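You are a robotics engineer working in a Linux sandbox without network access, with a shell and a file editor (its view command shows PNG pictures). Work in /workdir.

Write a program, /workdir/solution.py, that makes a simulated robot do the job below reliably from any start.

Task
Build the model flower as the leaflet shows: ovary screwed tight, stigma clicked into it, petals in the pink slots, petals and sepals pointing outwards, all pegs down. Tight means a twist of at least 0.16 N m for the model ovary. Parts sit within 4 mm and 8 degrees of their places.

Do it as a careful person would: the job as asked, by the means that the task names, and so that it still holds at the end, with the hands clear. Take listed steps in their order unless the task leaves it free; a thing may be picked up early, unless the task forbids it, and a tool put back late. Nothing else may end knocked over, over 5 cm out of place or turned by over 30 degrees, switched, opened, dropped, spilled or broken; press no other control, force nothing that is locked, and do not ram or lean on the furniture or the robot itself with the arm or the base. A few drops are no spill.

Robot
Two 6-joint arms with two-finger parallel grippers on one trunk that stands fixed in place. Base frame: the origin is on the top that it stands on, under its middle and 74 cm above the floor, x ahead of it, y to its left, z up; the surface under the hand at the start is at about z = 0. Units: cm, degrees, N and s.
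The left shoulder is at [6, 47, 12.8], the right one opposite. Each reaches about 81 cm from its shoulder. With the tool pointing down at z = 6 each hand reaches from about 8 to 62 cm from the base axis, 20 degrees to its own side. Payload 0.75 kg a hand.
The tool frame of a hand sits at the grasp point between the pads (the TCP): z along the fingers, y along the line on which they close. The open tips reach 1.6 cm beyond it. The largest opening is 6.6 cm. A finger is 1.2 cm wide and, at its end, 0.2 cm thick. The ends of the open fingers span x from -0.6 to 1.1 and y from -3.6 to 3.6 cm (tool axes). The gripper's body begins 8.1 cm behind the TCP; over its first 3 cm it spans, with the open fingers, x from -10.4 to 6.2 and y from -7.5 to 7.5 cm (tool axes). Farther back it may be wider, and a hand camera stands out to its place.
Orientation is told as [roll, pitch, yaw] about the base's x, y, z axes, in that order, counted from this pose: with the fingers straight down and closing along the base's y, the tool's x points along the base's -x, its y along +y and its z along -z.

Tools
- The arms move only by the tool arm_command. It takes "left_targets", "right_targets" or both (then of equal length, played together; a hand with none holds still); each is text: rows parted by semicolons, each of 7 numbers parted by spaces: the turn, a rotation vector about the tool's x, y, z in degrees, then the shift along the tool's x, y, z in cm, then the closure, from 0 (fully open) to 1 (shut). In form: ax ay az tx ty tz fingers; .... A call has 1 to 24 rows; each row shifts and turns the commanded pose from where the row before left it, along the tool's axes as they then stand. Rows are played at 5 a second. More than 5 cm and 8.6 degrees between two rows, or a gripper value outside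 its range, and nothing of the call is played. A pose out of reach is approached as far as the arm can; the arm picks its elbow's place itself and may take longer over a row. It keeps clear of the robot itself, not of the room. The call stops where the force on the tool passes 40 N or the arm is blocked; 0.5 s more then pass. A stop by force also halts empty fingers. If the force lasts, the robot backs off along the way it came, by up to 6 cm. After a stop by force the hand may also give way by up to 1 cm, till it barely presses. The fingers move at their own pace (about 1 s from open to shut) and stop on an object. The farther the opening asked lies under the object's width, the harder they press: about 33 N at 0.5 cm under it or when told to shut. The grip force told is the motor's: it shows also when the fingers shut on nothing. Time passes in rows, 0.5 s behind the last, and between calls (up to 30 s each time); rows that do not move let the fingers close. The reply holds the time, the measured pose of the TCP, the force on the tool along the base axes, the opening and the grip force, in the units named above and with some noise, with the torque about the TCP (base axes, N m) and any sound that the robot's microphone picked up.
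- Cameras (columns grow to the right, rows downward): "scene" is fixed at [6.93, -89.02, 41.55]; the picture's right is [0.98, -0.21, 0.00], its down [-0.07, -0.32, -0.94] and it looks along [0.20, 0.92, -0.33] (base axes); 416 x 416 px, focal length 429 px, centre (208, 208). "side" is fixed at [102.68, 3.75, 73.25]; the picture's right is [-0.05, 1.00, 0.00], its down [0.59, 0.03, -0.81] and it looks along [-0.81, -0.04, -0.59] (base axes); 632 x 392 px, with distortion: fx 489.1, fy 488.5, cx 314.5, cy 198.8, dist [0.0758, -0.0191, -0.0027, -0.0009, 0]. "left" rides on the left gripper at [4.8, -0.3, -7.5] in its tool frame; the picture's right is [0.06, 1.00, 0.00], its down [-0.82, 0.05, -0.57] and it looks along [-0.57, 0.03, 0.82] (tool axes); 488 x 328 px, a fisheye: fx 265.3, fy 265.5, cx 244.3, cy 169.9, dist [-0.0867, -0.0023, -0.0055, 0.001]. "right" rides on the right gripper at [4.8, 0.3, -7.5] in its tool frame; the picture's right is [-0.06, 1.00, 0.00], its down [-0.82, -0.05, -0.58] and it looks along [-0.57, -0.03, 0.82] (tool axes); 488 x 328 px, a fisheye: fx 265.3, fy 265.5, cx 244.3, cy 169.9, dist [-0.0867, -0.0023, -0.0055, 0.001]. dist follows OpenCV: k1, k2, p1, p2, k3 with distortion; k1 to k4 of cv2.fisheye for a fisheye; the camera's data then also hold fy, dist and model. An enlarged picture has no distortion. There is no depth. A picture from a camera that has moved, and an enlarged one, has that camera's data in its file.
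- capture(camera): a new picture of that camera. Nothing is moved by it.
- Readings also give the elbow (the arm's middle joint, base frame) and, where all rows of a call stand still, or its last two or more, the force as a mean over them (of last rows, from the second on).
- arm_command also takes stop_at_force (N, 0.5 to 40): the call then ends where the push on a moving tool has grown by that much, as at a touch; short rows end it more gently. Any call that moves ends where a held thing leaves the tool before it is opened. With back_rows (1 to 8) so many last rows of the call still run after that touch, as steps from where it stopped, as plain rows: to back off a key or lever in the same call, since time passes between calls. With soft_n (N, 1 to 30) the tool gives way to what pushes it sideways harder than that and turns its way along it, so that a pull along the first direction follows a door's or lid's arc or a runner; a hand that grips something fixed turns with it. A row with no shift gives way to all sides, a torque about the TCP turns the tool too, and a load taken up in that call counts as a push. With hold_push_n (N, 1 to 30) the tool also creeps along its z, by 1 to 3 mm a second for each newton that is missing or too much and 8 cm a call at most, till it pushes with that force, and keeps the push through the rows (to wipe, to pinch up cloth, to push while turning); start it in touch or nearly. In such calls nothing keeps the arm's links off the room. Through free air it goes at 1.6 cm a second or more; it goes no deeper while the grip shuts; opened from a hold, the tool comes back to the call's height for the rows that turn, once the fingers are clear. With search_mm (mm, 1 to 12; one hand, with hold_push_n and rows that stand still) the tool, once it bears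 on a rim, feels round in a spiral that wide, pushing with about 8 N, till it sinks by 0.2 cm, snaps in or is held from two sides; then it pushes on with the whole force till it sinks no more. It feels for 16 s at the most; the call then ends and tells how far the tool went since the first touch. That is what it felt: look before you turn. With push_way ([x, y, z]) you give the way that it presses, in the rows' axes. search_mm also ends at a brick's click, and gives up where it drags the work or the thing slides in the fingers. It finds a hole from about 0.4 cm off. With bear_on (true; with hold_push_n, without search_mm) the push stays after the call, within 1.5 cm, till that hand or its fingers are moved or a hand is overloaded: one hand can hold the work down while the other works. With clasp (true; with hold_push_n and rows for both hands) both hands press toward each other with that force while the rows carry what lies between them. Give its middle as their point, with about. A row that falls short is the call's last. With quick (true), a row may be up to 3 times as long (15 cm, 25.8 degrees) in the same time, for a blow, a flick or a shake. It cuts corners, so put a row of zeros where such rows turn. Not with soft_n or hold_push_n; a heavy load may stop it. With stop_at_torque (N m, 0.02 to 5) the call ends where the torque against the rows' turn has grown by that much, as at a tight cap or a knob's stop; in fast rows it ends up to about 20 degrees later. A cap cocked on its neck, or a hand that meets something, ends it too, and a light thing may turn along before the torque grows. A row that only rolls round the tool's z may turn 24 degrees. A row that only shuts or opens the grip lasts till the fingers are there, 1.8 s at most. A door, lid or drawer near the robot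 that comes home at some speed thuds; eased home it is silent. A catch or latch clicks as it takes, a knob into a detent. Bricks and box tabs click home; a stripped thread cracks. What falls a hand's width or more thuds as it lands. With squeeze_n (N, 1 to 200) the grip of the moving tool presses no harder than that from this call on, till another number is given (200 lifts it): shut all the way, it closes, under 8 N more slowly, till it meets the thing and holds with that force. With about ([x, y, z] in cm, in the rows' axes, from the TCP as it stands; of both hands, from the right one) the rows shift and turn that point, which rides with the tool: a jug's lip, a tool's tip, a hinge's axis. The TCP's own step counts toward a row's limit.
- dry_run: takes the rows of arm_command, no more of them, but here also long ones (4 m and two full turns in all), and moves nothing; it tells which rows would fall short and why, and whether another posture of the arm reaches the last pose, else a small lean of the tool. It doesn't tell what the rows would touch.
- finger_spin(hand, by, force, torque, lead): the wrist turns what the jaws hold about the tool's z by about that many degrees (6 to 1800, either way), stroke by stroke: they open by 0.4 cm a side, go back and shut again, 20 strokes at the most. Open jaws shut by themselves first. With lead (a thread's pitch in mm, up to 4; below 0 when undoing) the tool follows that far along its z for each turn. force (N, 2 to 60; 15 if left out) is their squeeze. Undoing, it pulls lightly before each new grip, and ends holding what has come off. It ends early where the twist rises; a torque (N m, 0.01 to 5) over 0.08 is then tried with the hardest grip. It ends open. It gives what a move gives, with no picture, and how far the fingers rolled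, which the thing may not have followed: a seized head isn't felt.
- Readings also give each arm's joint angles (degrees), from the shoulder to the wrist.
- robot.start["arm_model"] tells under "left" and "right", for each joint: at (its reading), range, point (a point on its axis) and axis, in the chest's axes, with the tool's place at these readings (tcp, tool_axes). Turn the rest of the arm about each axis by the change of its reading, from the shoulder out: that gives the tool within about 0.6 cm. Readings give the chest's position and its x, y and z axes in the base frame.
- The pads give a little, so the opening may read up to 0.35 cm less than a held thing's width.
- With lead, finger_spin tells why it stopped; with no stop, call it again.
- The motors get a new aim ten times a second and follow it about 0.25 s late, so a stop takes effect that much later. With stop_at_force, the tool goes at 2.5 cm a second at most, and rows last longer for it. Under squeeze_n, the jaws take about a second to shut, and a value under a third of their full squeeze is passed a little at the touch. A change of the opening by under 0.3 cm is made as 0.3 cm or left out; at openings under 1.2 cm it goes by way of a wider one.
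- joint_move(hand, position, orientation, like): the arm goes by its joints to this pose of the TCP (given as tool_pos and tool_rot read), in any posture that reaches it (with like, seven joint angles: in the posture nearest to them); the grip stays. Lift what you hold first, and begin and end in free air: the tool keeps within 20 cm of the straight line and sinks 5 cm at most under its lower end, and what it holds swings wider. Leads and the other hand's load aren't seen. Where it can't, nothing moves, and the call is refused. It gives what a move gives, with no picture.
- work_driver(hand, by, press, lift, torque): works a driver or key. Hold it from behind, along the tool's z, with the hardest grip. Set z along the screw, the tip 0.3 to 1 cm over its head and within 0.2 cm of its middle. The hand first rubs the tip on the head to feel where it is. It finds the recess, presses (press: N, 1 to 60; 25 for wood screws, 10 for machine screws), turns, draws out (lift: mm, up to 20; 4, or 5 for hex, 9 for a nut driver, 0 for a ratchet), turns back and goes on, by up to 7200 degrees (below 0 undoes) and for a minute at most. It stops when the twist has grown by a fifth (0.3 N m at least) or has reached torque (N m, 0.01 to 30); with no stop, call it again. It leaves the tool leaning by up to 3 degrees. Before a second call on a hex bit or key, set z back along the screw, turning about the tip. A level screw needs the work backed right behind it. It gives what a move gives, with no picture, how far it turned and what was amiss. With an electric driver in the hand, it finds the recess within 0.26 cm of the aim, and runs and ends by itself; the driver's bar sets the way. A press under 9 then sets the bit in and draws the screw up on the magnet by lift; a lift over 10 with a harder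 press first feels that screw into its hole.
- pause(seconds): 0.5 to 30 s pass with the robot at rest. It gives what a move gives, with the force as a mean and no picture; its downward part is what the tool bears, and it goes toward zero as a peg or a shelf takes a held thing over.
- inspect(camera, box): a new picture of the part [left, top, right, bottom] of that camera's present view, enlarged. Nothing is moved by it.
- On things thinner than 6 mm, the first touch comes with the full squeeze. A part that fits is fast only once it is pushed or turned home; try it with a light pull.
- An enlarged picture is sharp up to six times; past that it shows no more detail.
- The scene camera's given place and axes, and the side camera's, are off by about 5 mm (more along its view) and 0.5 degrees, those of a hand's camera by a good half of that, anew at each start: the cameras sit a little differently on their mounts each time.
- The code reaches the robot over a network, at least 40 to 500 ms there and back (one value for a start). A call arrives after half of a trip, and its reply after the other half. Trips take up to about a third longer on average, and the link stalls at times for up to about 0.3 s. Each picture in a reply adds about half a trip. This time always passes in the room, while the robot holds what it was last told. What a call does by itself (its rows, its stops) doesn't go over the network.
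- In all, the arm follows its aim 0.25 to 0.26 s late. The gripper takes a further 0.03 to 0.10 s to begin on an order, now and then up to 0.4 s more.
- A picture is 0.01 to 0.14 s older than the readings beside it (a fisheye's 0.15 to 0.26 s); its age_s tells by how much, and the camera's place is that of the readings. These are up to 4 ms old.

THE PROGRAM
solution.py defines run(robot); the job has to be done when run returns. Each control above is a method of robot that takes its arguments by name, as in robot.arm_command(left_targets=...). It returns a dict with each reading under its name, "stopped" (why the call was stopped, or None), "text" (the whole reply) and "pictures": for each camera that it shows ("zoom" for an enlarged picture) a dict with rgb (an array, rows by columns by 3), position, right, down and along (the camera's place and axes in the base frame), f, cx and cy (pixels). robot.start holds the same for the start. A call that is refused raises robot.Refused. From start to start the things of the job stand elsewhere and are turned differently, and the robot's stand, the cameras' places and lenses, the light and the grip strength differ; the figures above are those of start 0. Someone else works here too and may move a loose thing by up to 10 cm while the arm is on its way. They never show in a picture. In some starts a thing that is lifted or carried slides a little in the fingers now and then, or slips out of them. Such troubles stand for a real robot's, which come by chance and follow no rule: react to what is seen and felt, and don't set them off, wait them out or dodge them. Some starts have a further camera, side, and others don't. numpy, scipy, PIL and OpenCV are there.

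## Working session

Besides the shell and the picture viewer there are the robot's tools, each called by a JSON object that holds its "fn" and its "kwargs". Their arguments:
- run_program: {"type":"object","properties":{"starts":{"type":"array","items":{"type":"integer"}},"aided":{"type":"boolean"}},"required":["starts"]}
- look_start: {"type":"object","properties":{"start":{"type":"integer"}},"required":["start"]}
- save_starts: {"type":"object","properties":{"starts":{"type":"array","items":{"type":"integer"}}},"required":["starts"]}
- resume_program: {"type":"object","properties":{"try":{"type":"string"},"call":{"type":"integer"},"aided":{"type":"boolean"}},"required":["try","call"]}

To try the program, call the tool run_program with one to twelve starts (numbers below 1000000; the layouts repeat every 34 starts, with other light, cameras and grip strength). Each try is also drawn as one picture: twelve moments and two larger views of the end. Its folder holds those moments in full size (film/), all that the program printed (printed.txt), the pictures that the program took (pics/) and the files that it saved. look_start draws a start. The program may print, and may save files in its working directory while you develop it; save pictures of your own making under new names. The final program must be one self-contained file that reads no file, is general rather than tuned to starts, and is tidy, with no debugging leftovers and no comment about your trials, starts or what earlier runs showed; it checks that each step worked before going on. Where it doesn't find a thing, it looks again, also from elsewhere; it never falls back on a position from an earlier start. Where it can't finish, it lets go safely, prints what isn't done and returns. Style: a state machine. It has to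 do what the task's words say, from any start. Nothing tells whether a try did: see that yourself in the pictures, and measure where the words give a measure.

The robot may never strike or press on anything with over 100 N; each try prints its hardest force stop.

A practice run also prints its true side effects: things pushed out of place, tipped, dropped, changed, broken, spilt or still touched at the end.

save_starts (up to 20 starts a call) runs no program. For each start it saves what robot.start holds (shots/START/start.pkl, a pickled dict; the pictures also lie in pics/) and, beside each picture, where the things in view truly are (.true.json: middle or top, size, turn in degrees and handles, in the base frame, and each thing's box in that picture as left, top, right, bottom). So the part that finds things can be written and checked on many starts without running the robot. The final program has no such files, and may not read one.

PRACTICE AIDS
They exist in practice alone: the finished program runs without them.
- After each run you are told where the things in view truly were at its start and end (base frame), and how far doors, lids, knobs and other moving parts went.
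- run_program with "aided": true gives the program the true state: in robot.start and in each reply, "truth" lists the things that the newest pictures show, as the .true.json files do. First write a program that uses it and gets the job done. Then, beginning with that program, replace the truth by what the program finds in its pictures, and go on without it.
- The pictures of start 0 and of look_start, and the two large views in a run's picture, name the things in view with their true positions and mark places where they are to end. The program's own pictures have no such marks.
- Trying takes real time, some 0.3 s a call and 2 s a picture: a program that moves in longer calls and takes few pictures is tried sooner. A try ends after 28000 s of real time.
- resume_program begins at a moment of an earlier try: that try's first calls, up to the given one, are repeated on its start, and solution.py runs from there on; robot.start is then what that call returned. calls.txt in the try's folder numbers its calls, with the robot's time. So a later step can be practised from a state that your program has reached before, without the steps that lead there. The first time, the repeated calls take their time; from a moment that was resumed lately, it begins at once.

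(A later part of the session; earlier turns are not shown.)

```bash
cd /workdir && cat src/h_job.py
```

```text
# ---------------------------------------------------------------- the job

# Views of the flower: how far the hand leans out, swings aside and is spun.
DISC_VIEWS = [(0, 0, 0), (10, 22, -70), (35, -10, -135), (20, -22, -30), (5, -20, 70), (30, 20, 135)]
# Views of one side of the table: the tool's x, y and z, and its heading.
TABLE_VIEWS = [(14, 22, 26, 0), (14, 22, 26, 40), (34, 40, 26, 80), (29, 46, 22, 120), (39, 10, 26, 180)]
# Where a foot is aimed after it has missed its seat so many times, along the hand's x and y.
NUDGES = [(0, 0), (0.1, 0), (-0.12, 0), (0, 0.12), (0, -0.12), (0.22, 0)]
HOVER = 0.6  # how high a foot hangs over its seat while it is aimed
TIGHT = 0.16  # N m


def viewpoint(arm, target, lean, swing, spin, distance=25):
    """Joint angles from which the hand's camera looks at a point, or None."""
    sight = apply(arm.mount, distance * unit([0, -0.3, 1]))
    for more in range(0, 40, 8):
        R = (rot_z(azimuth(target - arm.chain.shoulder)) @ rot([swing * arm.side, 0, 0]) @ rot_y(-lean - more)
             @ rot_z(spin * arm.side) @ FINGERS_DOWN)
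        q = arm.solve(pose(R, target - R @ sight))
        if q is not None:
            return q
    return None


class Job:
    """A state machine: each state is a method that returns the next one, or None at the end."""

    def __init__(self, robot):
        self.robot = robot
        self.arms = [Arm(robot, hand) for hand in HANDS]
        self.scene = Scene(self.arms)
        self.arm, self.parked = self.arms[1], set()
        self.plan, self.held, self.misses = None, None, 0
        self.calibrated = self.tight = self.clicked = self.inspected = False
        self.drags = [0.09]
        self.visits, self.abandoned = collections.Counter(), set()

    def run(self):
        state = self.calibrate
        while state is not None:
            state = self.step(state)

    def step(self, state):
        self.visits[state.__name__] += 1
        try:
            return state()
        except (Stopped, self.robot.Refused) as trouble:
            print("interrupted:", trouble)
            return self.recover if self.visits["recover"] < 30 else self.finish

    # Getting about

    def travel(self, goal, arm=None):
        arm = arm or self.arm
        if goal is None:
            raise Stopped("out of reach")
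        arm.regain_aim()
        load = np.zeros((0, 3)) if self.held is None else apply(self.held, self.plan.part.kind.coarse)
        self.parked.discard(arm)
        arm.follow(Room(self.scene).route(arm, goal, load), 9.0 if self.held is None else 7.0)

    def park(self, arm):
        if arm not in self.parked:
            self.travel(arm.chain.inverse(pose(FINGERS_DOWN, [24, arm.side * 44, 27])), arm)
            self.parked.add(arm)

    def arms_in_turn(self):
        return sorted(self.arms, key=lambda arm: arm is not self.arm)

    def use(self, arm):
        """Makes this the working arm; the other one gets out of its way."""
        self.park(self.arms[1 - self.arms.index(arm)])
        self.arm = arm

    def holding(self):
        return -0.6 < self.arm.opening - self.plan.pick.grasp.width < 0.35

    def let_go(self, width, back=STANDOFF):
        """Opens the fingers round something of this width and draws the hand back."""
        arm = self.arm
        arm.grip(max(arm.opening, width) + 2 * RELEASE)
        self.held = None
        path = [arm.chain.inverse(arm.tool @ shift([0, 0, -1.5])), within_reach(arm, arm.tool @ back)]
        arm.follow([q for q in path if q is not None] or [arm.joints], 3.0)

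    # Looking

    def held_shape(self):
        """The held part's shape; a soft part is as much thinner as the fingers' opening tells."""
        shape, share = self.plan.part.kind.shape, (self.arm.opening + 0.08) / self.plan.pick.grasp.width
        return shape.squashed(self.held[1, :3], share) if 0.5 < share < 0.93 else shape

    def with_load(self, view):
        view.blockers = fingers_at(self.arm.tool, self.arm.opening)
        if self.held is not None:
            view.blockers.append((self.held_shape(), self.arm.tool @ self.held))
        return view

    def search_stand(self, view):
        """Fit of the disc wherever a view shows it, or None."""
        scene = self.scene
        yaws = range(0, 72, 6) if scene.stand is None else azimuth(scene.stand[:3, 0]) + np.arange(-36, 36, 6)
        looks = Looks([MARKS, DISC], ["green", "yellow", "pink"], [EZ], yaws, 0.5, True, scene.flower())
        space = grid(np.arange(10, 54, 1.0), np.arange(-22, 23, 1.0), [DISC_LEVEL])
        return next(Search(looks, [view], []).finds(space, looks.usual, 4), None)

    def find_stand(self):
        """Looks for the stand from several places above the table."""
        for x, y, spin in ((30, 0, 0), (30, -10, 60), (30, 10, -60), (38, 0, -120), (22, 0, 0)):
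            q = viewpoint(self.arm, np.array([x, y, self.scene.top()]), 5, 0, spin, 28 + 8 * (self.held is not None))
            if q is not None:
                self.travel(q)
                fit = self.search_stand(self.with_load(self.arm.look()))
                if fit:
                    self.scene.stand = fit.pose
                    return True
        return False

    def sight_stand(self, view, reach):
        """Corrects the stand's pose by a view of it; tells whether it was there."""
        scene = self.scene
        fit = Fit([MARKS, DISC], scene.stand, [view], reach, (reach, reach, 0.2, 0.5, 0.5, 3 * reach),
                  riders=scene.flower())
        if fit.quality > 0.6:
            scene.stand = fit.pose
        return fit.quality > 0.6

    def view_flower(self, pad=2.5):
        points = apply(self.scene.stand, DISC.vertices)
        if self.held is not None:
            points = np.vstack([points, apply(self.arm.tool @ self.held, self.plan.part.kind.coarse)])
        return self.with_load(self.arm.zoom(points, pad))

    def watch_flower(self):
        """A view of the flower: from here, or else from where the stand is found."""
        for _ in range(3):
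            view = self.view_flower()
            if self.sight_stand(view, 0.7):
                return view
            self.find_stand()
        raise Stopped("the stand is not to be seen")

    def sight_part(self, part):
        """The pose of a loose part from a close view, or None if it is not about where it was."""
        kind, others = part.kind, self.scene.things(part)
        view = self.arm.zoom(apply(part.pose, kind.coarse), 1.5)
        fit = Fit([kind.shape], part.pose, [view], 0.7, (0.4, 0.4, 0.4, 6, 6, 6), others)
        if fit.quality < 0.8:
            other = Search(kind.looks, [view], others).fit_at(apply(part.pose, kind.looks.anchor), kind.looks.usual)
            fit = other if other.quality > fit.quality + 0.1 else fit
        return fit.pose if fit.quality > 0.55 else None

    def sight_held(self, view, reach):
        """Corrects the held part's pose in the hand by a view of it. Where the fit is poor, it may have slid."""
        tool, shape, held, best = self.arm.tool, self.held_shape(), self.held, None
        flower = [(fitted, self.scene.stand @ T) for fitted, T in self.scene.flower()]
        view.blockers = fingers_at(tool, self.arm.opening)
        for x, z, angle in itertools.product((0, 0.6, -0.6), (0, 0.6), (0, 14, -14, 32, -32)):
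            guess = shift(PAD) @ twist([x, 0, z, 0, angle, 0]) @ shift(-PAD) @ held
            fit = Fit([shape], tool @ guess, [view], reach, np.array([0.5, 0.15, 0.5, 3, 10, 3]) * reach, flower,
                      pivot=inv(guess) @ shift(PAD))
            if best is None or fit.quality > best.quality + 0.12:
                best = fit
            if best.quality > 0.75:
                break
            reach = 0.5
        if best.quality > 0.5:
            self.held = inv(tool) @ best.pose
        self.with_load(view)

    def sight_fitted(self, part, views):
        """Whether the views show a fitted part in its seat; None if they hardly show that place."""
        place = self.scene.stand @ part.pose
        fit = Fit([part.kind.shape], place, views, 0.5, (0.3, 0.3, 0.5, 6, 6, 6), self.scene.things(part), play=0.03)
        return None if fit.seen < 0.15 else fit.quality > 0.55 and part.kind.sits(fit.pose, place)

    def take_stock(self, views, side):
        """Brings the scene up to date with the views of one side of the table."""
        scene = self.scene
        if scene.leaflet is None:
            scene.leaflet = find_leaflet(views)
        space = grid(np.arange(10, 52, 1.0), side * np.arange(12, 52, 1.0), [BOARD_LEVEL])
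        others = [(shape, T) for shape, T in scene.things() if shape is not BOARD]
        for fit in itertools.islice(Search(BOARD_LOOKS, views, others).finds(space, BOARD_LOOKS.usual), 1):
            scene.boards = [board for board in scene.boards if side * board[1, 3] < 0]
            scene.boards.append(pose(rot_z(azimuth(fit.pose[:3, 0])), [*fit.pose[:2, 3], BOARD_LEVEL]))
        for part in [part for part in scene.loose if side * part.centre[1] > 0]:
            fit = Fit([part.kind.shape], part.pose, views, 0.5, others=scene.things(part), play=0.25)
            if fit.seen > 0.25 and fit.quality < 0.45:
                scene.loose.remove(part)
        for kind in KINDS.values():
            levels = [0.8, 1.8, 2.8, 3.8] + ([kind.looks.anchor[2] + BOARD_LEVEL] if kind.is_round else [])
            self.search_for(kind, views, grid(np.arange(-8, 56, 0.6), side * np.arange(-9, 64, 0.6), levels))

    def search_for(self, kind, views, space):
        scene = self.scene
        if scene.missing(kind):
            finds = Search(kind.looks, views, scene.things()).finds(space, kind.looks.usual)
            for fit in itertools.islice(finds, scene.missing(kind)):
                scene.adopt(kind, fit.pose)

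    # States: getting to know the scene

    def calibrate(self):
        """Finds the stand and learns from views of it where the hands and their cameras truly are."""
        scene, sightings, misfit = self.scene, [], 0
        scene.stand = None
        for arm in self.arms:
            arm.offsets, arm.mount = np.zeros(6), MOUNTS[arm.hand]
        for arm in self.arms[::-1]:
            self.use(arm)
            if scene.stand is None and not self.find_stand():
                break
            for way in DISC_VIEWS:
                q = viewpoint(arm, scene.stand[:3, 3], *way)
                if q is not None:
                    self.travel(q)
                    view = self.view_flower()
                    fit = self.search_stand(view)
                    if fit:
                        fit = Fit([MARKS, DISC], fit.pose, [view], 0.1, (3, 3, 3, 30, 30, 30))
                        sightings.append((arm, arm.read, inv(view.place) @ fit.pose))
                        scene.stand, misfit = calibrate(self.arms, sightings)
            if sum(sighting[0] is arm for sighting in sightings) < 4 or misfit > 2.5:
                break
        else:
            self.calibrated = True
            return self.survey
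        return self.calibrate if self.visits["calibrate"] < 5 else self.finish

    def survey(self):
        """Looks over the table for the boards, the leaflet and the parts whose places aren't known."""
        scene, rounds = self.scene, self.visits["survey"] - 1
        wanted = [kind for kind in KINDS.values() if kind not in self.abandoned]
        for arm in self.arms_in_turn():
            if any(scene.missing(kind) for kind in wanted):
                self.use(arm)
                views = []
                for x, y, z, yaw in TABLE_VIEWS:
                    yaw += (0, 25, -20, 45, 12, -35)[rounds % 6]
                    q = within_reach(arm, pose(rot_z(-arm.side * yaw) @ rot_y(15) @ FINGERS_DOWN, [x, arm.side * y, z]))
                    if q is not None:
                        self.travel(q)
                        if arm.opening < 6:
                            arm.grip(6.6)
                        views.append(arm.look())
                self.take_stock(views, arm.side)
        return self.inspect if rounds and any(scene.missing(kind) for kind in wanted) else self.choose

    def inspect(self):
        """Looks at the flower from several sides. Parts that don't sit right count as loose again."""
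        scene, views = self.scene, []
        self.use(min(self.arms, key=lambda arm: np.linalg.norm(scene.stand[:3, 3] - arm.chain.shoulder)))
        for way in DISC_VIEWS[:3] + DISC_VIEWS[4:]:
            q = viewpoint(self.arm, scene.stand[:3, 3] + 2 * EZ, *way, 28)
            if q is not None:
                self.travel(q)
                if self.arm.opening < 6:
                    self.arm.grip(6.6)
                views.append((self.watch_flower(), scene.stand))
        for view, stand in views:
            view.place = scene.stand @ inv(stand) @ view.place
        views = [view for view, _ in views]
        scene.fitted = [part for part in scene.fitted if self.sight_fitted(part, views) is not False]
        around = np.arange(-14, 14.1, 0.6)
        for kind in KINDS.values():
            self.search_for(kind, views, scene.stand[:3, 3] + grid(around, around, np.arange(0.6, 9, 1.1)))
        self.inspected = True
        return self.choose

    def choose(self):
        """Plans the next move of the first step of the leaflet that isn't done."""
        scene = self.scene
        for kind in KINDS.values():
            if kind in self.abandoned:
                continue
            if scene.free_seats(kind):
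                self.plan = Planner(scene, kind).choose() if any(part.kind is kind for part in scene.loose) else None
                if self.plan is not None and self.plan.part.moves < 8:
                    return self.fetch
                self.visits[kind] += 1
                if self.visits[kind] < 5:
                    scene.loose = [part for part in scene.loose if part.kind is not kind]
                    return self.survey
                self.abandoned.add(kind)
            elif kind.name == "ovary" and not self.tight and self.visits["screw"] < 40:
                return self.screw
            elif kind.name == "stigma" and not self.clicked and self.visits["press"] < 4:
                return self.press
        return self.finish if self.inspected or self.visits["inspect"] > 12 else self.inspect

    # States: moving a part

    def fetch(self):
        """Looks at the chosen part from close by, and takes it."""
        scene, part, pick = self.scene, self.plan.part, self.plan.pick
        arm, grasp, kind = pick.arm, pick.grasp, part.kind
        part.moves += 1
        self.use(arm)
        arm.set_opening(grasp.wide)
        self.travel(arm.solve(pick.tool @ STANDOFF))
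        seen = self.sight_part(part)
        if seen is None:
            scene.loose.remove(part)
            self.visits["vanished"] += 1
            return self.survey if self.visits["vanished"] < 12 else self.choose
        part.pose = scene.settled(kind, seen)
        moves = moves_at(kind, part.pose, [Move(0, arm, grasp)])
        moves = [move for move in moves if (np.array(gap(move.tool, pick.tool)) < (1.5, 14)).all()]
        move = plan_reach(Room(scene, part), sorted(moves, key=lambda move: gap(move.tool, pick.tool)[1])[:1])
        if move.cost >= NEVER:
            return self.choose
        tool = pick.tool = shift(seen[:3, 3] - part.pose[:3, 3]) @ move.tool
        arm.set_opening(grasp.width + 2 * SLACK)
        arm.line(tool @ shift([0, 0, -2.0]))
        arm.trim(tool @ shift([0, 0, -2.0]), PAD, (0.25, 0.5, 2.5), 2)
        arm.line(tool, 1.5)
        arm.trim(tool, PAD, (0.16, 0.16, 2.0), 3)
        error = untwist(shift(-PAD) @ inv(arm.tool) @ tool @ shift(PAD)) * [1, 0, 1, 0, 1, 0]
        arm.grip(0, squeeze_n=kind.squeeze)
        if not self.holding():
            part.failures += 1
            self.let_go(grasp.width)
            return self.choose
        self.held = shift(PAD) @ twist(error) @ shift(-PAD) @ inv(grasp.tool)
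        self.misses, self.inspected = 0, False
        scene.loose.remove(part)
        arm.line(shift(3 * EZ) @ arm.tool, 1.5)
        return self.carry

    def carry(self):
        """Makes sure of the held part and decides where it goes."""
        arm, plan, kind = self.arm, self.plan, self.plan.part.kind
        if not self.holding():
            return self.lost
        self.sight_held(arm.zoom(apply(arm.tool @ self.held, kind.coarse), 1.0), 0.5)
        return self.lay_down if plan.seat is None else self.insert

    def lost(self):
        """The part has left the hand, or hangs in it by the wrong end and is set free where it came from."""
        print("lost a", self.plan.part.kind.name)
        self.arm.grip(0)
        if self.arm.opening > 0.15:
            self.travel(within_reach(self.arm, shift(2.5 * EZ) @ self.plan.pick.tool))
            self.let_go(self.plan.pick.grasp.width)
        self.held = None
        return self.survey

    def lay_down(self):
        """Lays the held part on the table: at the planned spot, else at another, else where it came from."""
        scene, arm, part = self.scene, self.arm, self.plan.part
        room, kind, width = Room(scene), part.kind, self.plan.pick.grasp.width
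        hold = Move(0, arm, Grasp(inv(self.held), width))
        move = Move() if self.plan.spot is None else plan_reach(room, moves_at(kind, self.plan.spot, [hold]))
        if move.cost >= NEVER:
            move = Planner(scene, kind).anywhere(hold)
        tool = move.tool if move.cost < NEVER else shift(1.5 * EZ) @ self.plan.pick.tool
        self.travel(within_reach(arm, shift(3 * EZ) @ tool))
        if not self.holding():
            return self.lost
        arm.line(shift(0.3 * EZ) @ tool, 1.5)
        arm.trim(shift(-0.1 * EZ) @ tool, apply(self.held, kind.shape.centre), (0.6, 0.15, 3.0), 2)
        part.pose = scene.settled(kind, arm.tool @ self.held)
        self.let_go(width)
        scene.loose.append(part)
        return self.choose

    def seat_move(self):
        """The move that fits the held part: into the planned seat if that is about as good as any, else the best."""
        room, kind = Room(self.scene), self.plan.part.kind
        grasp = Grasp(inv(self.held), self.plan.pick.grasp.width)
        options = [(plan_seat(room, kind, seat, self.arm, grasp), seat) for seat in self.scene.free_seats(kind)]
        move, self.plan.seat = min(options, key=lambda option: option[0].cost - 8 * (option[1] is self.plan.seat))
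        return move

    def insert(self):
        """Takes the held part over the flower, and checks where that stands and how the part is held."""
        scene, arm, kind = self.scene, self.arm, self.plan.part.kind
        for _ in range(5):
            move = self.seat_move()
            if move.cost >= NEVER:
                break
            stand, held, lowest = scene.stand, self.held, apply(move.tool @ self.held, kind.coarse)[:, 2].min()
            self.travel(within_reach(arm, shift((scene.top() + 1.8 - lowest) * EZ) @ move.tool))
            if not self.holding():
                return self.lost
            self.sight_held(self.watch_flower(), 0.25)
            if gap(stand, scene.stand)[0] < 1.5 and (kind.apart(held, self.held) < (0.5, 5)).all():
                self.plan.place = scene.stand @ inv(stand) @ move.tool @ held
                return self.align
        return self.give_back

    def give_back(self):
        """The part can't be fitted as it is held, so it is laid down to be taken anew."""
        self.plan.part.failures += 1
        self.plan.seat = self.plan.spot = None
        return self.lay_down

    def entry(self):
        """Joint angles with the held part's foot just above its seat, and with the part home.

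        Only the shoulder moves between them, which takes the part straight down without jerks from other joints.
        """
        arm, kind = self.arm, self.plan.part.kind
        place = self.scene.stand @ self.plan.seat
        if kind.is_round:
            place = frame(place[:3, 2], self.plan.place[:3, 0], place[:3, 3])
        tool, (ahead, aside) = place @ inv(self.held), NUDGES[self.misses]
        nudge = ahead * np.cross(EZ, tool[:3, 1]) + aside * tool[:3, 1]
        middle = arm.chain.inverse(shift(0.7 * kind.depth * EZ + nudge) @ tool)
        if middle is None:
            raise Stopped("out of reach")
        per_cm = math.degrees(1 / np.linalg.norm((place[:3, 3] - arm.chain.shoulder)[:2])) * np.eye(6)[1]
        return middle - per_cm * (0.3 * kind.depth + HOVER), middle + per_cm * 0.7 * kind.depth

    def align(self):
        """Brings the part's foot right over its seat by what the hand's camera sees."""
        scene, arm, kind, before = self.scene, self.arm, self.plan.part.kind, self.held
        if not self.misses:
            arm.line(shift(0.4 * EZ) @ arm.chain.forward(self.entry()[0]))
        for _ in range(4):
            if not self.holding():
                return self.lost
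            view = self.with_load(arm.zoom(np.vstack([apply(scene.stand, MARKS.vertices),
                                                      apply(arm.tool @ self.held, kind.coarse)]), 1.2))
            self.sight_held(view, 0.25)
            if not self.sight_stand(view, 0.3) and self.misses % 3 == 1 or kind.apart(before, self.held)[1] > 8:
                self.misses += 1
                arm.line(shift(3 * EZ) @ arm.tool)
                return self.give_back if self.misses == len(NUDGES) else self.insert
            goal, foot = arm.chain.forward(self.entry()[0]), apply(self.held, kind.foot)
            away = np.linalg.norm(arm.miss(arm.joints, goal, foot)[:2])
            if arm.trim(goal, foot, (0.08, 0.3, 1.8)) and away < 0.5:
                break
        return self.seat

    def seat(self):
        """Lowers the part into its seat and checks by the arm's readings that it went all the way."""
        scene, arm, part = self.scene, self.arm, self.plan.part
        kind, (hover, home) = part.kind, self.entry()

        def height():
            return apply(inv(scene.stand) @ arm.tool @ self.held, kind.foot)[2] - apply(self.plan.seat, kind.foot)[2]

        arm.heard = ""
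        arm.lower(home[1] + 0.5 - arm.joints[1])
        if 0.45 < height() < kind.depth - 0.3:
            arm.push(4)
            arm.relax()
        print(kind.name, "seated", round(height(), 2))
        if height() > 0.7:
            self.misses += 1
            arm.lower(hover[1] - 0.3 - arm.joints[1])
            return self.align if self.misses < len(NUDGES) else self.give_back
        part.pose = self.plan.seat
        scene.fitted.append(part)
        if kind.name == "ovary":
            self.held, self.tight = None, False
            return self.screw
        if kind.name == "stigma":
            self.clicked = False
        self.let_go(self.plan.pick.grasp.width)
        return self.verify

    def verify(self):
        """Looks whether the part that was just let go sits right; in doubt, the whole flower is looked over."""
        return self.choose if self.sight_fitted(self.plan.part, [self.watch_flower()]) else self.inspect

    # States: making the ovary and the stigma fast

    def regrip(self, part, height, opening, squeeze, share=0.0):
        """Takes a new grip, from above, on a part in the middle of the flower.

        The grip is taken at a share of the way round the part; gives the rest of that way, or None without a grip.
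        """
        self.arm.grip(max(opening, self.arm.opening))
        if self.sight_fitted(part, [self.watch_flower()]) is False:
            return None
        arm, path = plan_stroke(self.arms_in_turn(), self.scene.stand[:3, 3] + height * EZ)
        path = path[int(share * len(path)):]
        tool = arm.chain.forward(path[0])
        self.use(arm)
        arm.set_opening(opening)
        if gap(arm.tool, tool)[0] > 1.5:
            self.travel(within_reach(arm, shift(5 * EZ) @ tool))
            arm.line(tool, 2.0)
        else:
            self.travel(path[0])
        arm.trim(tool, PAD[2] * EZ, (0.1, 0.25, 1.5), 4)
        arm.grip(0, squeeze_n=squeeze)
        return path[1:] if arm.opening > 0.5 else None

    def screw(self):
        """Turns the ovary by one stroke, in a grip so light that it slips before the stand would turn."""
        path = self.regrip(self.scene.fitted_one("ovary"), 1.55, 5.8, 12)
        if path is None or self.visits["screw"] >= 40:
            self.let_go(3.6)
            return self.inspect
        try:
            self.arm.follow(path, 9.0 if len(path) > 100 else 5.0, False, 0, stop_at_torque=0.1)
        except Stopped:
            return self.tighten
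        if self.arm.torque > np.median(self.drags) + 0.12:
            return self.tighten
        self.drags.append(self.arm.torque)
        return self.screw

    def tighten(self):
        """Turns the ovary in small steps and a firm grip until the twist, friction aside, is well over the one asked."""
        twists = []
        for q in (self.regrip(self.scene.fitted_one("ovary"), 1.55, 5.8, 22) or [])[:12]:
            self.arm.follow([q], 3.0, False, 0)
            twists.append(self.arm.torque - np.median(self.drags))
            print("twist", round(twists[-1], 2), np.round(self.drags, 2))
            if twists[-1] > 2 * TIGHT or sum(twist > 1.25 * TIGHT for twist in twists) == 4:
                self.tight = True
                self.let_go(3.6)
                return self.choose
        return self.screw

    def press(self):
        """Pushes the stigma down, with the fingertips over its collar, until it clicks or bears a light pull."""
        stigma = self.scene.fitted_one("stigma")
        self.clicked = "snap" in self.arm.heard or "click" in self.arm.heard
        if self.clicked:
            return self.choose
        if self.regrip(stigma, 6.2, 3.2, 200, 0.5) is None:
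            self.let_go(1.8)
            return self.inspect
        arm = self.arm
        for _ in range(16):
            arm.push(2)
            self.clicked = "snap" in arm.heard or "click" in arm.heard
            print("push", arm.reply[arm.hand + "_wrist_force"], (arm.tool[:3, 3] - self.scene.stand[:3, 3]).round(2), arm.opening)
            if self.clicked or arm.reply[arm.hand + "_wrist_force"][2] > 36:
                break
        arm.relax()
        if not self.clicked:
            level = arm.tool[2, 3]
            arm.lower(-0.7)
            self.clicked = arm.tool[2, 3] < level + 0.3
            arm.lower(0.7)
        self.let_go(2.0, shift([0, 0, -6.5]))
        return self.choose

    # States: trouble and the end

    def recover(self):
        """Gets the hand free after an interrupted move."""
        arm = self.arm
        if self.held is None:
            arm.grip(arm.opening + 1.2)
        arm.regain_aim()
        q = within_reach(arm, shift(4 * EZ) @ arm.tool)
        if q is not None:
            arm.follow([q], 2.0, free=False)
        if not self.calibrated:
            return self.calibrate
        if self.held is None:
            return self.choose
        self.misses += 1
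        return self.carry if self.misses < len(NUDGES) else self.give_back

    def finish(self):
        """Lets go of whatever is still held, moves the hands clear and tells what isn't done."""
        chores = [self.lay_down] if self.held is not None else []
        for chore in chores + [lambda arm=arm: self.park(arm) for arm in self.arms_in_turn()]:
            try:
                chore()
            except (Stopped, self.robot.Refused) as trouble:
                print("interrupted:", trouble)
        undone = [f"{len(self.scene.free_seats(kind))} {kind.name} not fitted"
                  for kind in KINDS.values() if self.scene.free_seats(kind)]
        undone += ["ovary not tight"] * (not self.tight) + ["stigma not clicked in"] * (not self.clicked)
        print("not done: " + ", ".join(undone) if undone else "the flower is built")
        return None


def run(robot):
    Job(robot).run()
```

```bash
cd /workdir && cat src/a_geom.py src/b_shapes.py src/c_parts.py
```

```text
import collections
import itertools
import math

import cv2
import numpy as np
from scipy.optimize import least_squares, linear_sum_assignment
from scipy.spatial import cKDTree
from scipy.spatial.transform import Rotation

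HANDS = ("left", "right")
EX, EY, EZ = np.eye(3)
FINGERS_DOWN = np.diag([-1.0, 1.0, -1.0])


# ---------------------------------------------------------------- geometry

def unit(v):
    v = np.asarray(v, float)
    return v / (np.linalg.norm(v, axis=-1, keepdims=True) + 1e-12)


def rot(vec):
    """Rotation matrix of a rotation vector in degrees."""
    return cv2.Rodrigues(np.radians(np.asarray(vec, float)))[0]


def rotvec(R):
    return Rotation.from_matrix(R).as_rotvec(degrees=True)


def pose(R=np.eye(3), p=(0, 0, 0)):
    T = np.eye(4)
    T[:3, :3], T[:3, 3] = R, p
    return T


def shift(p):
    return pose(p=p)


def turn(vec):
    return pose(rot(vec))


def inv(T):
    return pose(T[:3, :3].T, -T[:3, :3].T @ T[:3, 3])


def apply(T, pts):
    return np.asarray(pts, float) @ T[:3, :3].T + T[:3, 3]


def twist(v):
    """Pose of six numbers: a shift in cm, then a rotation vector in degrees."""
    return pose(rot(v[3:6]), v[:3])


def untwist(T):
    return np.concatenate([T[:3, 3], rotvec(T[:3, :3])])


def gap(A, B):
    """Distance and angle between two poses."""
    cos = (np.trace(A[:3, :3].T @ B[:3, :3]) - 1) / 2
    return np.linalg.norm(A[:3, 3] - B[:3, 3]), math.degrees(math.acos(min(1, max(-1, cos))))


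def grid(*axes):
    return np.stack(np.meshgrid(*axes, indexing="ij"), -1)


def blend(A, B, t):
    return pose(A[:3, :3] @ rot(t * rotvec(A[:3, :3].T @ B[:3, :3])), (1 - t) * A[:3, 3] + t * B[:3, 3])


def angle_between(a, b):
    return math.degrees(math.acos(min(1, max(-1, float(unit(a) @ unit(b))))))


def frame(z, x, p=(0, 0, 0)):
    """Pose with this z axis and with its x axis as near to x as can be."""
    z = unit(z)
    x = unit(np.asarray(x, float) - z * (z @ x))
    return pose(np.column_stack([x, np.cross(z, x), z]), p)


def heading(deg):
    return np.array([math.cos(math.radians(deg)), math.sin(math.radians(deg)), 0.0])


def azimuth(v):
    return math.degrees(math.atan2(v[1], v[0]))


def rot_y(deg):
    c, s = math.cos(math.radians(deg)), math.sin(math.radians(deg))
    return np.array([[c, 0, s], [0, 1, 0], [-s, 0, c]])


def rot_z(deg):
    c, s = math.cos(math.radians(deg)), math.sin(math.radians(deg))
    return np.array([[c, -s, 0], [s, c, 0], [0, 0, 1]])


# ---------------------------------------------------------------- kinematics

class Chain:
    """Closed-form kinematics of one arm; joints: waist, shoulder, elbow, roll, pitch, spin."""

    def __init__(self, hand, start):
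        model = start["arm_model"][hand]
        points = np.array(model["point"]) + start["chest position"]
        self.sign = 1 if hand == "right" else -1
        self.shoulder = points[1]
        self.upper = np.linalg.norm(points[3] - points[1])
        self.fore = np.linalg.norm(points[5] - points[3])
        self.tool = np.linalg.norm(np.array(model["tcp"]) - model["point"][5])
        rise = (points[3] - points[1]) @ rot_z(self.sign * model["at"][0])
        self.kink = math.degrees(math.atan2(rise[0], rise[2])) - model["at"][1]
        self.limits = np.delete(np.array(model["range"]), 2, axis=0)

    def links(self, q):
        """Elbow, wrist and the tool's pose."""
        waist = rot_z(self.sign * q[0])
        elbow = self.shoulder + self.upper * (waist @ rot_y(q[1] + self.kink))[:, 2]
        fore = waist @ rot_y(q[1] + q[2])
        wrist = elbow + self.fore * fore[:, 2]
        R = fore @ rot_z(self.sign * q[3]) @ rot_y(q[4]) @ rot_z(self.sign * q[5])
        return elbow, wrist, pose(R, wrist + self.tool * R[:, 2])

    def forward(self, q):
        return self.links(q)[2]

    def inverse(self, T):
        """Joint angles with the elbow up, or None where the arm is too short."""
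        d = T[:3, 3] - self.tool * T[:3, 2] - self.shoulder
        length = np.linalg.norm(d)
        cos = (length ** 2 - self.upper ** 2 - self.fore ** 2) / (2 * self.upper * self.fore)
        if abs(cos) >= 1:
            return None
        bend = math.acos(cos)
        lean = math.acos(d[2] / length) - math.atan2(self.fore * math.sin(bend), self.upper + self.fore * cos)
        waist, shoulder, elbow = azimuth(d), math.degrees(lean) - self.kink, math.degrees(bend) + self.kink
        W = (rot_z(waist) @ rot_y(shoulder + elbow)).T @ T[:3, :3]
        pitch = math.degrees(math.acos(min(1, max(-1, W[2, 2]))))
        roll = math.degrees(math.atan2(W[1, 2], W[0, 2]))
        spin = math.degrees(math.atan2(W[2, 1], -W[2, 0]))
        return np.array([self.sign * waist, shoulder, elbow, self.sign * roll, pitch, self.sign * spin])


# ---------------------------------------------------------------- shapes

class Shape:
    """Triangle mesh made of lofts; a loft is a stack of rings with one tint."""

    def __init__(self, lofts):
        self.lofts = [(np.asarray(rings, float), tint) for rings, tint in lofts]
        vertices, faces, self.tints, owner = [], [], [], []
        for index, (rings, tint) in enumerate(self.lofts):
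            count, n = rings.shape[:2]
            base, new = len(vertices), []
            for i, j in itertools.product(range(count - 1), range(n)):
                a, b = base + i * n + j, base + i * n + (j + 1) % n
                new += [(a, b, b + n), (a, b + n, a + n)]
            last = base + (count - 1) * n
            for j in range(n):
                new += [(base + count * n, base + (j + 1) % n, base + j),
                        (base + count * n + 1, last + j, last + (j + 1) % n)]
            vertices += [*rings.reshape(-1, 3), rings[0].mean(0), rings[-1].mean(0)]
            if np.linalg.det(np.array(vertices)[new]).sum() < 0:
                new = [face[::-1] for face in new]
            faces += new
            owner += [index] * len(new)
            self.tints.append(tint)
        self.vertices, self.faces = np.array(vertices), np.array(faces)
        sides = {}
        for index, face in enumerate(faces):
            for k in range(3):
                sides.setdefault(tuple(sorted((face[k], face[k - 1]))), []).append((index, face[k - 2]))
        self.edges = np.array(list(sides))
        self.edge_faces, self.edge_apex = np.array(list(sides.values())).transpose(2, 0, 1)
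        self.face_loft = np.array(owner)
        self.edge_loft = self.face_loft[self.edge_faces[:, 0]]
        a, b, c = self.vertices[self.faces].transpose(1, 0, 2)
        self.normals = unit(np.cross(b - a, c - a))
        self.offsets = (self.normals * a).sum(1)
        self.crease = (self.normals[self.edge_faces[:, 0]] * self.normals[self.edge_faces[:, 1]]).sum(1) < 0.5
        self.areas = np.linalg.norm(np.cross(b - a, c - a), axis=1) / 2
        self.centre = (self.vertices.min(0) + self.vertices.max(0)) / 2
        self.radius = np.linalg.norm(self.vertices - self.centre, axis=1).max()

    def squashed(self, axis, share):
        """This shape with only a share of its thickness along an axis."""
        return Shape([(rings - (1 - share) * rings @ np.outer(axis, axis), tint) for rings, tint in self.lofts])

    def facing(self, eye):
        return self.normals @ eye > self.offsets

    def surface(self, count, tint=None):
        """Points spread over the surface, or over its part of one tint, and the face of each."""
        steps = np.arange(count) + 0.5
        ends = np.cumsum(self.areas * (tint is None or np.array(self.tints)[self.face_loft] == tint))
        face = np.searchsorted(ends, steps * ends[-1] / count)
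        s, t = np.sqrt(steps * 0.7548777 % 1)[:, None], (steps * 0.5698403 % 1)[:, None]
        a, b, c = self.vertices[self.faces[face]].transpose(1, 0, 2)
        return (1 - s) * a + s * (1 - t) * b + s * t * c, face

    def cloud(self, spacing):
        """Points on the surface and along the sharp edges, about this far apart."""
        pts = [self.surface(int(3 * self.areas.sum() / spacing ** 2))[0]]
        for a, b in self.vertices[self.edges[self.crease]]:
            pts.insert(0, np.linspace(a, b, int(2 * np.linalg.norm(b - a) / spacing) + 2))
        pts = np.vstack(pts)
        return pts[np.unique(np.round(pts / spacing), axis=0, return_index=True)[1]]


def square_rings(levels):
    """Rings of (z, half length, half width)."""
    return [[(x, y, z), (-x, y, z), (-x, -y, z), (x, -y, z)] for z, x, y in levels]


def box_rings(x0, x1, y0, y1, z0, z1):
    return [[(x1, y1, z), (x0, y1, z), (x0, y0, z), (x1, y0, z)] for z in (z0, z1)]


def round_rings(levels, sides=20):
    """Rings of (z, radius)."""
    return [[r * heading(360 * k / sides) + z * EZ for k in range(sides)] for z, r in levels]


def blade_rings(stations, thickness):
    """Cross sections of a cupped blade from stations of (x, z, half width, rise of the rim)."""
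    stations = np.asarray(stations, float)
    along = unit(np.gradient(stations[:, :2], axis=0))
    across = np.array([-1, -0.55, 0, 0.55, 1])
    rings = []
    for (x, z, width, rise), (dx, dz) in zip(stations, along):
        normal = np.array([-dz, 0, dx])
        middle = np.array([x, 0, z]) + np.outer(across * width, EY) + np.outer(rise * across ** 2, normal)
        rings.append([*(middle + normal * thickness / 2), *(middle - normal * thickness / 2)[::-1]])
    return rings


# ---------------------------------------------------------------- the things of the job

BLOCK = square_rings([(0, 0.8, 0.7), (1.8, 0.8, 0.7), (2.0, 0.6, 0.5)])
PEG = square_rings([(-1.35, 0.38, 0.23), (-1.18, 0.5, 0.35), (0.1, 0.5, 0.35)])
SEPAL_BLADE = blade_rings([
    (0.6, 0.35, 0.63, 0.06), (1.2, 0.36, 1.06, 0.19), (1.9, 0.39, 1.38, 0.32), (2.6, 0.44, 1.54, 0.40),
    (3.3, 0.49, 1.51, 0.38), (4.0, 0.55, 1.30, 0.28), (4.7, 0.62, 0.93, 0.14), (5.3, 0.68, 0.53, 0.04),
    (5.86, 0.74, 0.13, 0)], 0.3)
PETAL_BLADE = blade_rings([
    (0.6, 1.05, 0.61, 0), (1.5, 1.23, 1.42, 0.07), (2.5, 1.53, 2.09, 0.19), (3.5, 1.91, 2.64, 0.32),
    (4.5, 2.35, 3.02, 0.41), (5.4, 2.75, 3.14, 0.43), (6.3, 3.12, 2.90, 0.36), (7.0, 3.35, 2.32, 0.23),
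    (7.6, 3.5, 1.39, 0.09), (8.0, 3.56, 0.72, 0.01), (8.48, 3.59, 0.04, 0)], 0.3)
SEPAL = Shape([(BLOCK, "leaf"), (PEG, "leaf"), (SEPAL_BLADE, "leaf")])
PETAL = Shape([(BLOCK, "pink"), (PEG, "pink"), (PETAL_BLADE, "pink")])
OVARY = Shape([(round_rings([(0, 1.8), (2.1, 1.8), (2.89, 1.31), (2.9, 0.86), (4.3, 0.86)]), "lime")])
STIGMA = Shape([
    (round_rings([(-1.15, 0.17), (-1.03, 0.255), (0, 0.255), (0, 0.75), (0.05, 0.75), (0.88, 0.43), (3.5, 0.43)], 14),
     "lime"),
    (round_rings([(3.48, 0.54), (3.76, 0.91), (4.69, 0.91), (4.97, 0.66)], 14), "orange")])
STAMEN = Shape([
    (round_rings([(-1.35, 0.15), (-1.2, 0.25), (0, 0.25), (0, 0.51), (0.39, 0.51), (0.96, 0.3), (5.42, 0.3)], 14),
     "cream"),
    (round_rings([(5.4, 0.43), (5.61, 0.65), (7.13, 0.65), (7.38, 0.42)], 14), "yellow")])

DISC_LEVEL = 11.2
BOARD_LEVEL = 1.8
SPOKES = [turn([0, 0, 72 * k]) for k in range(5)]
STAMEN_SEATS = [spoke @ shift([3.35, 0, 0]) for spoke in SPOKES]
SEPAL_SEATS = [spoke @ shift([5.7, 0, 0]) for spoke in SPOKES]
PETAL_SEATS = [spoke @ turn([0, 0, 36]) @ shift([5.075, 0, 0]) for spoke in SPOKES]
MARKS = Shape([(apply(seat, round_rings([(0, 0.7), (0.004, 0.7)], 14)), "yellow") for seat in STAMEN_SEATS]
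              + [(apply(seat, square_rings([(0, 0.97, 0.817), (0.004, 0.97, 0.817)])), "pink")
                 for seat in PETAL_SEATS])
DISC = Shape([(round_rings([(-2, 7.1), (0, 7.1)], 48), "green")])
FOOT = Shape([(round_rings([(-DISC_LEVEL, 7.5), (-9, 7.5), (-9, 1.2), (-2, 1.2)], 24), "green")])
BOARD = Shape([(square_rings([(-BOARD_LEVEL, 11.5, 13), (0, 11.5, 13)]), "wood")])

# Cross sections of a finger in the tool's axes: z, least x, most x, inner y and outer y, from half the opening.
FINGER = np.array([(-8.1, -2.5, 2.9, 0.8, 2.6), (-7.0, -2.5, 2.9, 0.8, 2.6), (-5.6, -2.66, 2.9, 0.79, 2.6),
                   (-4.2, -2.36, 1.97, 0.61, 2.64), (-1.5, -1.33, 1.42, 0.31, 1.51), (1.6, -0.15, 0.85, 0, 0.13)])
FINGERS = {side: Shape([([[(x1, side * yi, z), (x0, side * yi, z), (x0, side * yo, z), (x1, side * yo, z)]
                          for z, x0, x1, yi, yo in FINGER[1:]], "dark")]) for side in (1, -1)}
TIP = np.array([0.35, 0, 1.6])
# Boxes round the rail, the camera, the housing and the wrist: least x, most x, half y, least z, most z.
HAND_BOXES = np.array([(-2.8, 2.9, 7.5, -11.2, -8.1), (2.5, 6.4, 1.5, -11, -7.0), (-11.5, -2.5, 3.7, -15.5, -8.1),
                       (-3.8, 3.8, 4.0, -25, -11)])


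def fingers_at(tool, opening):
    return [(shape, tool @ shift([0, side * opening / 2, 0])) for side, shape in FINGERS.items()]
```

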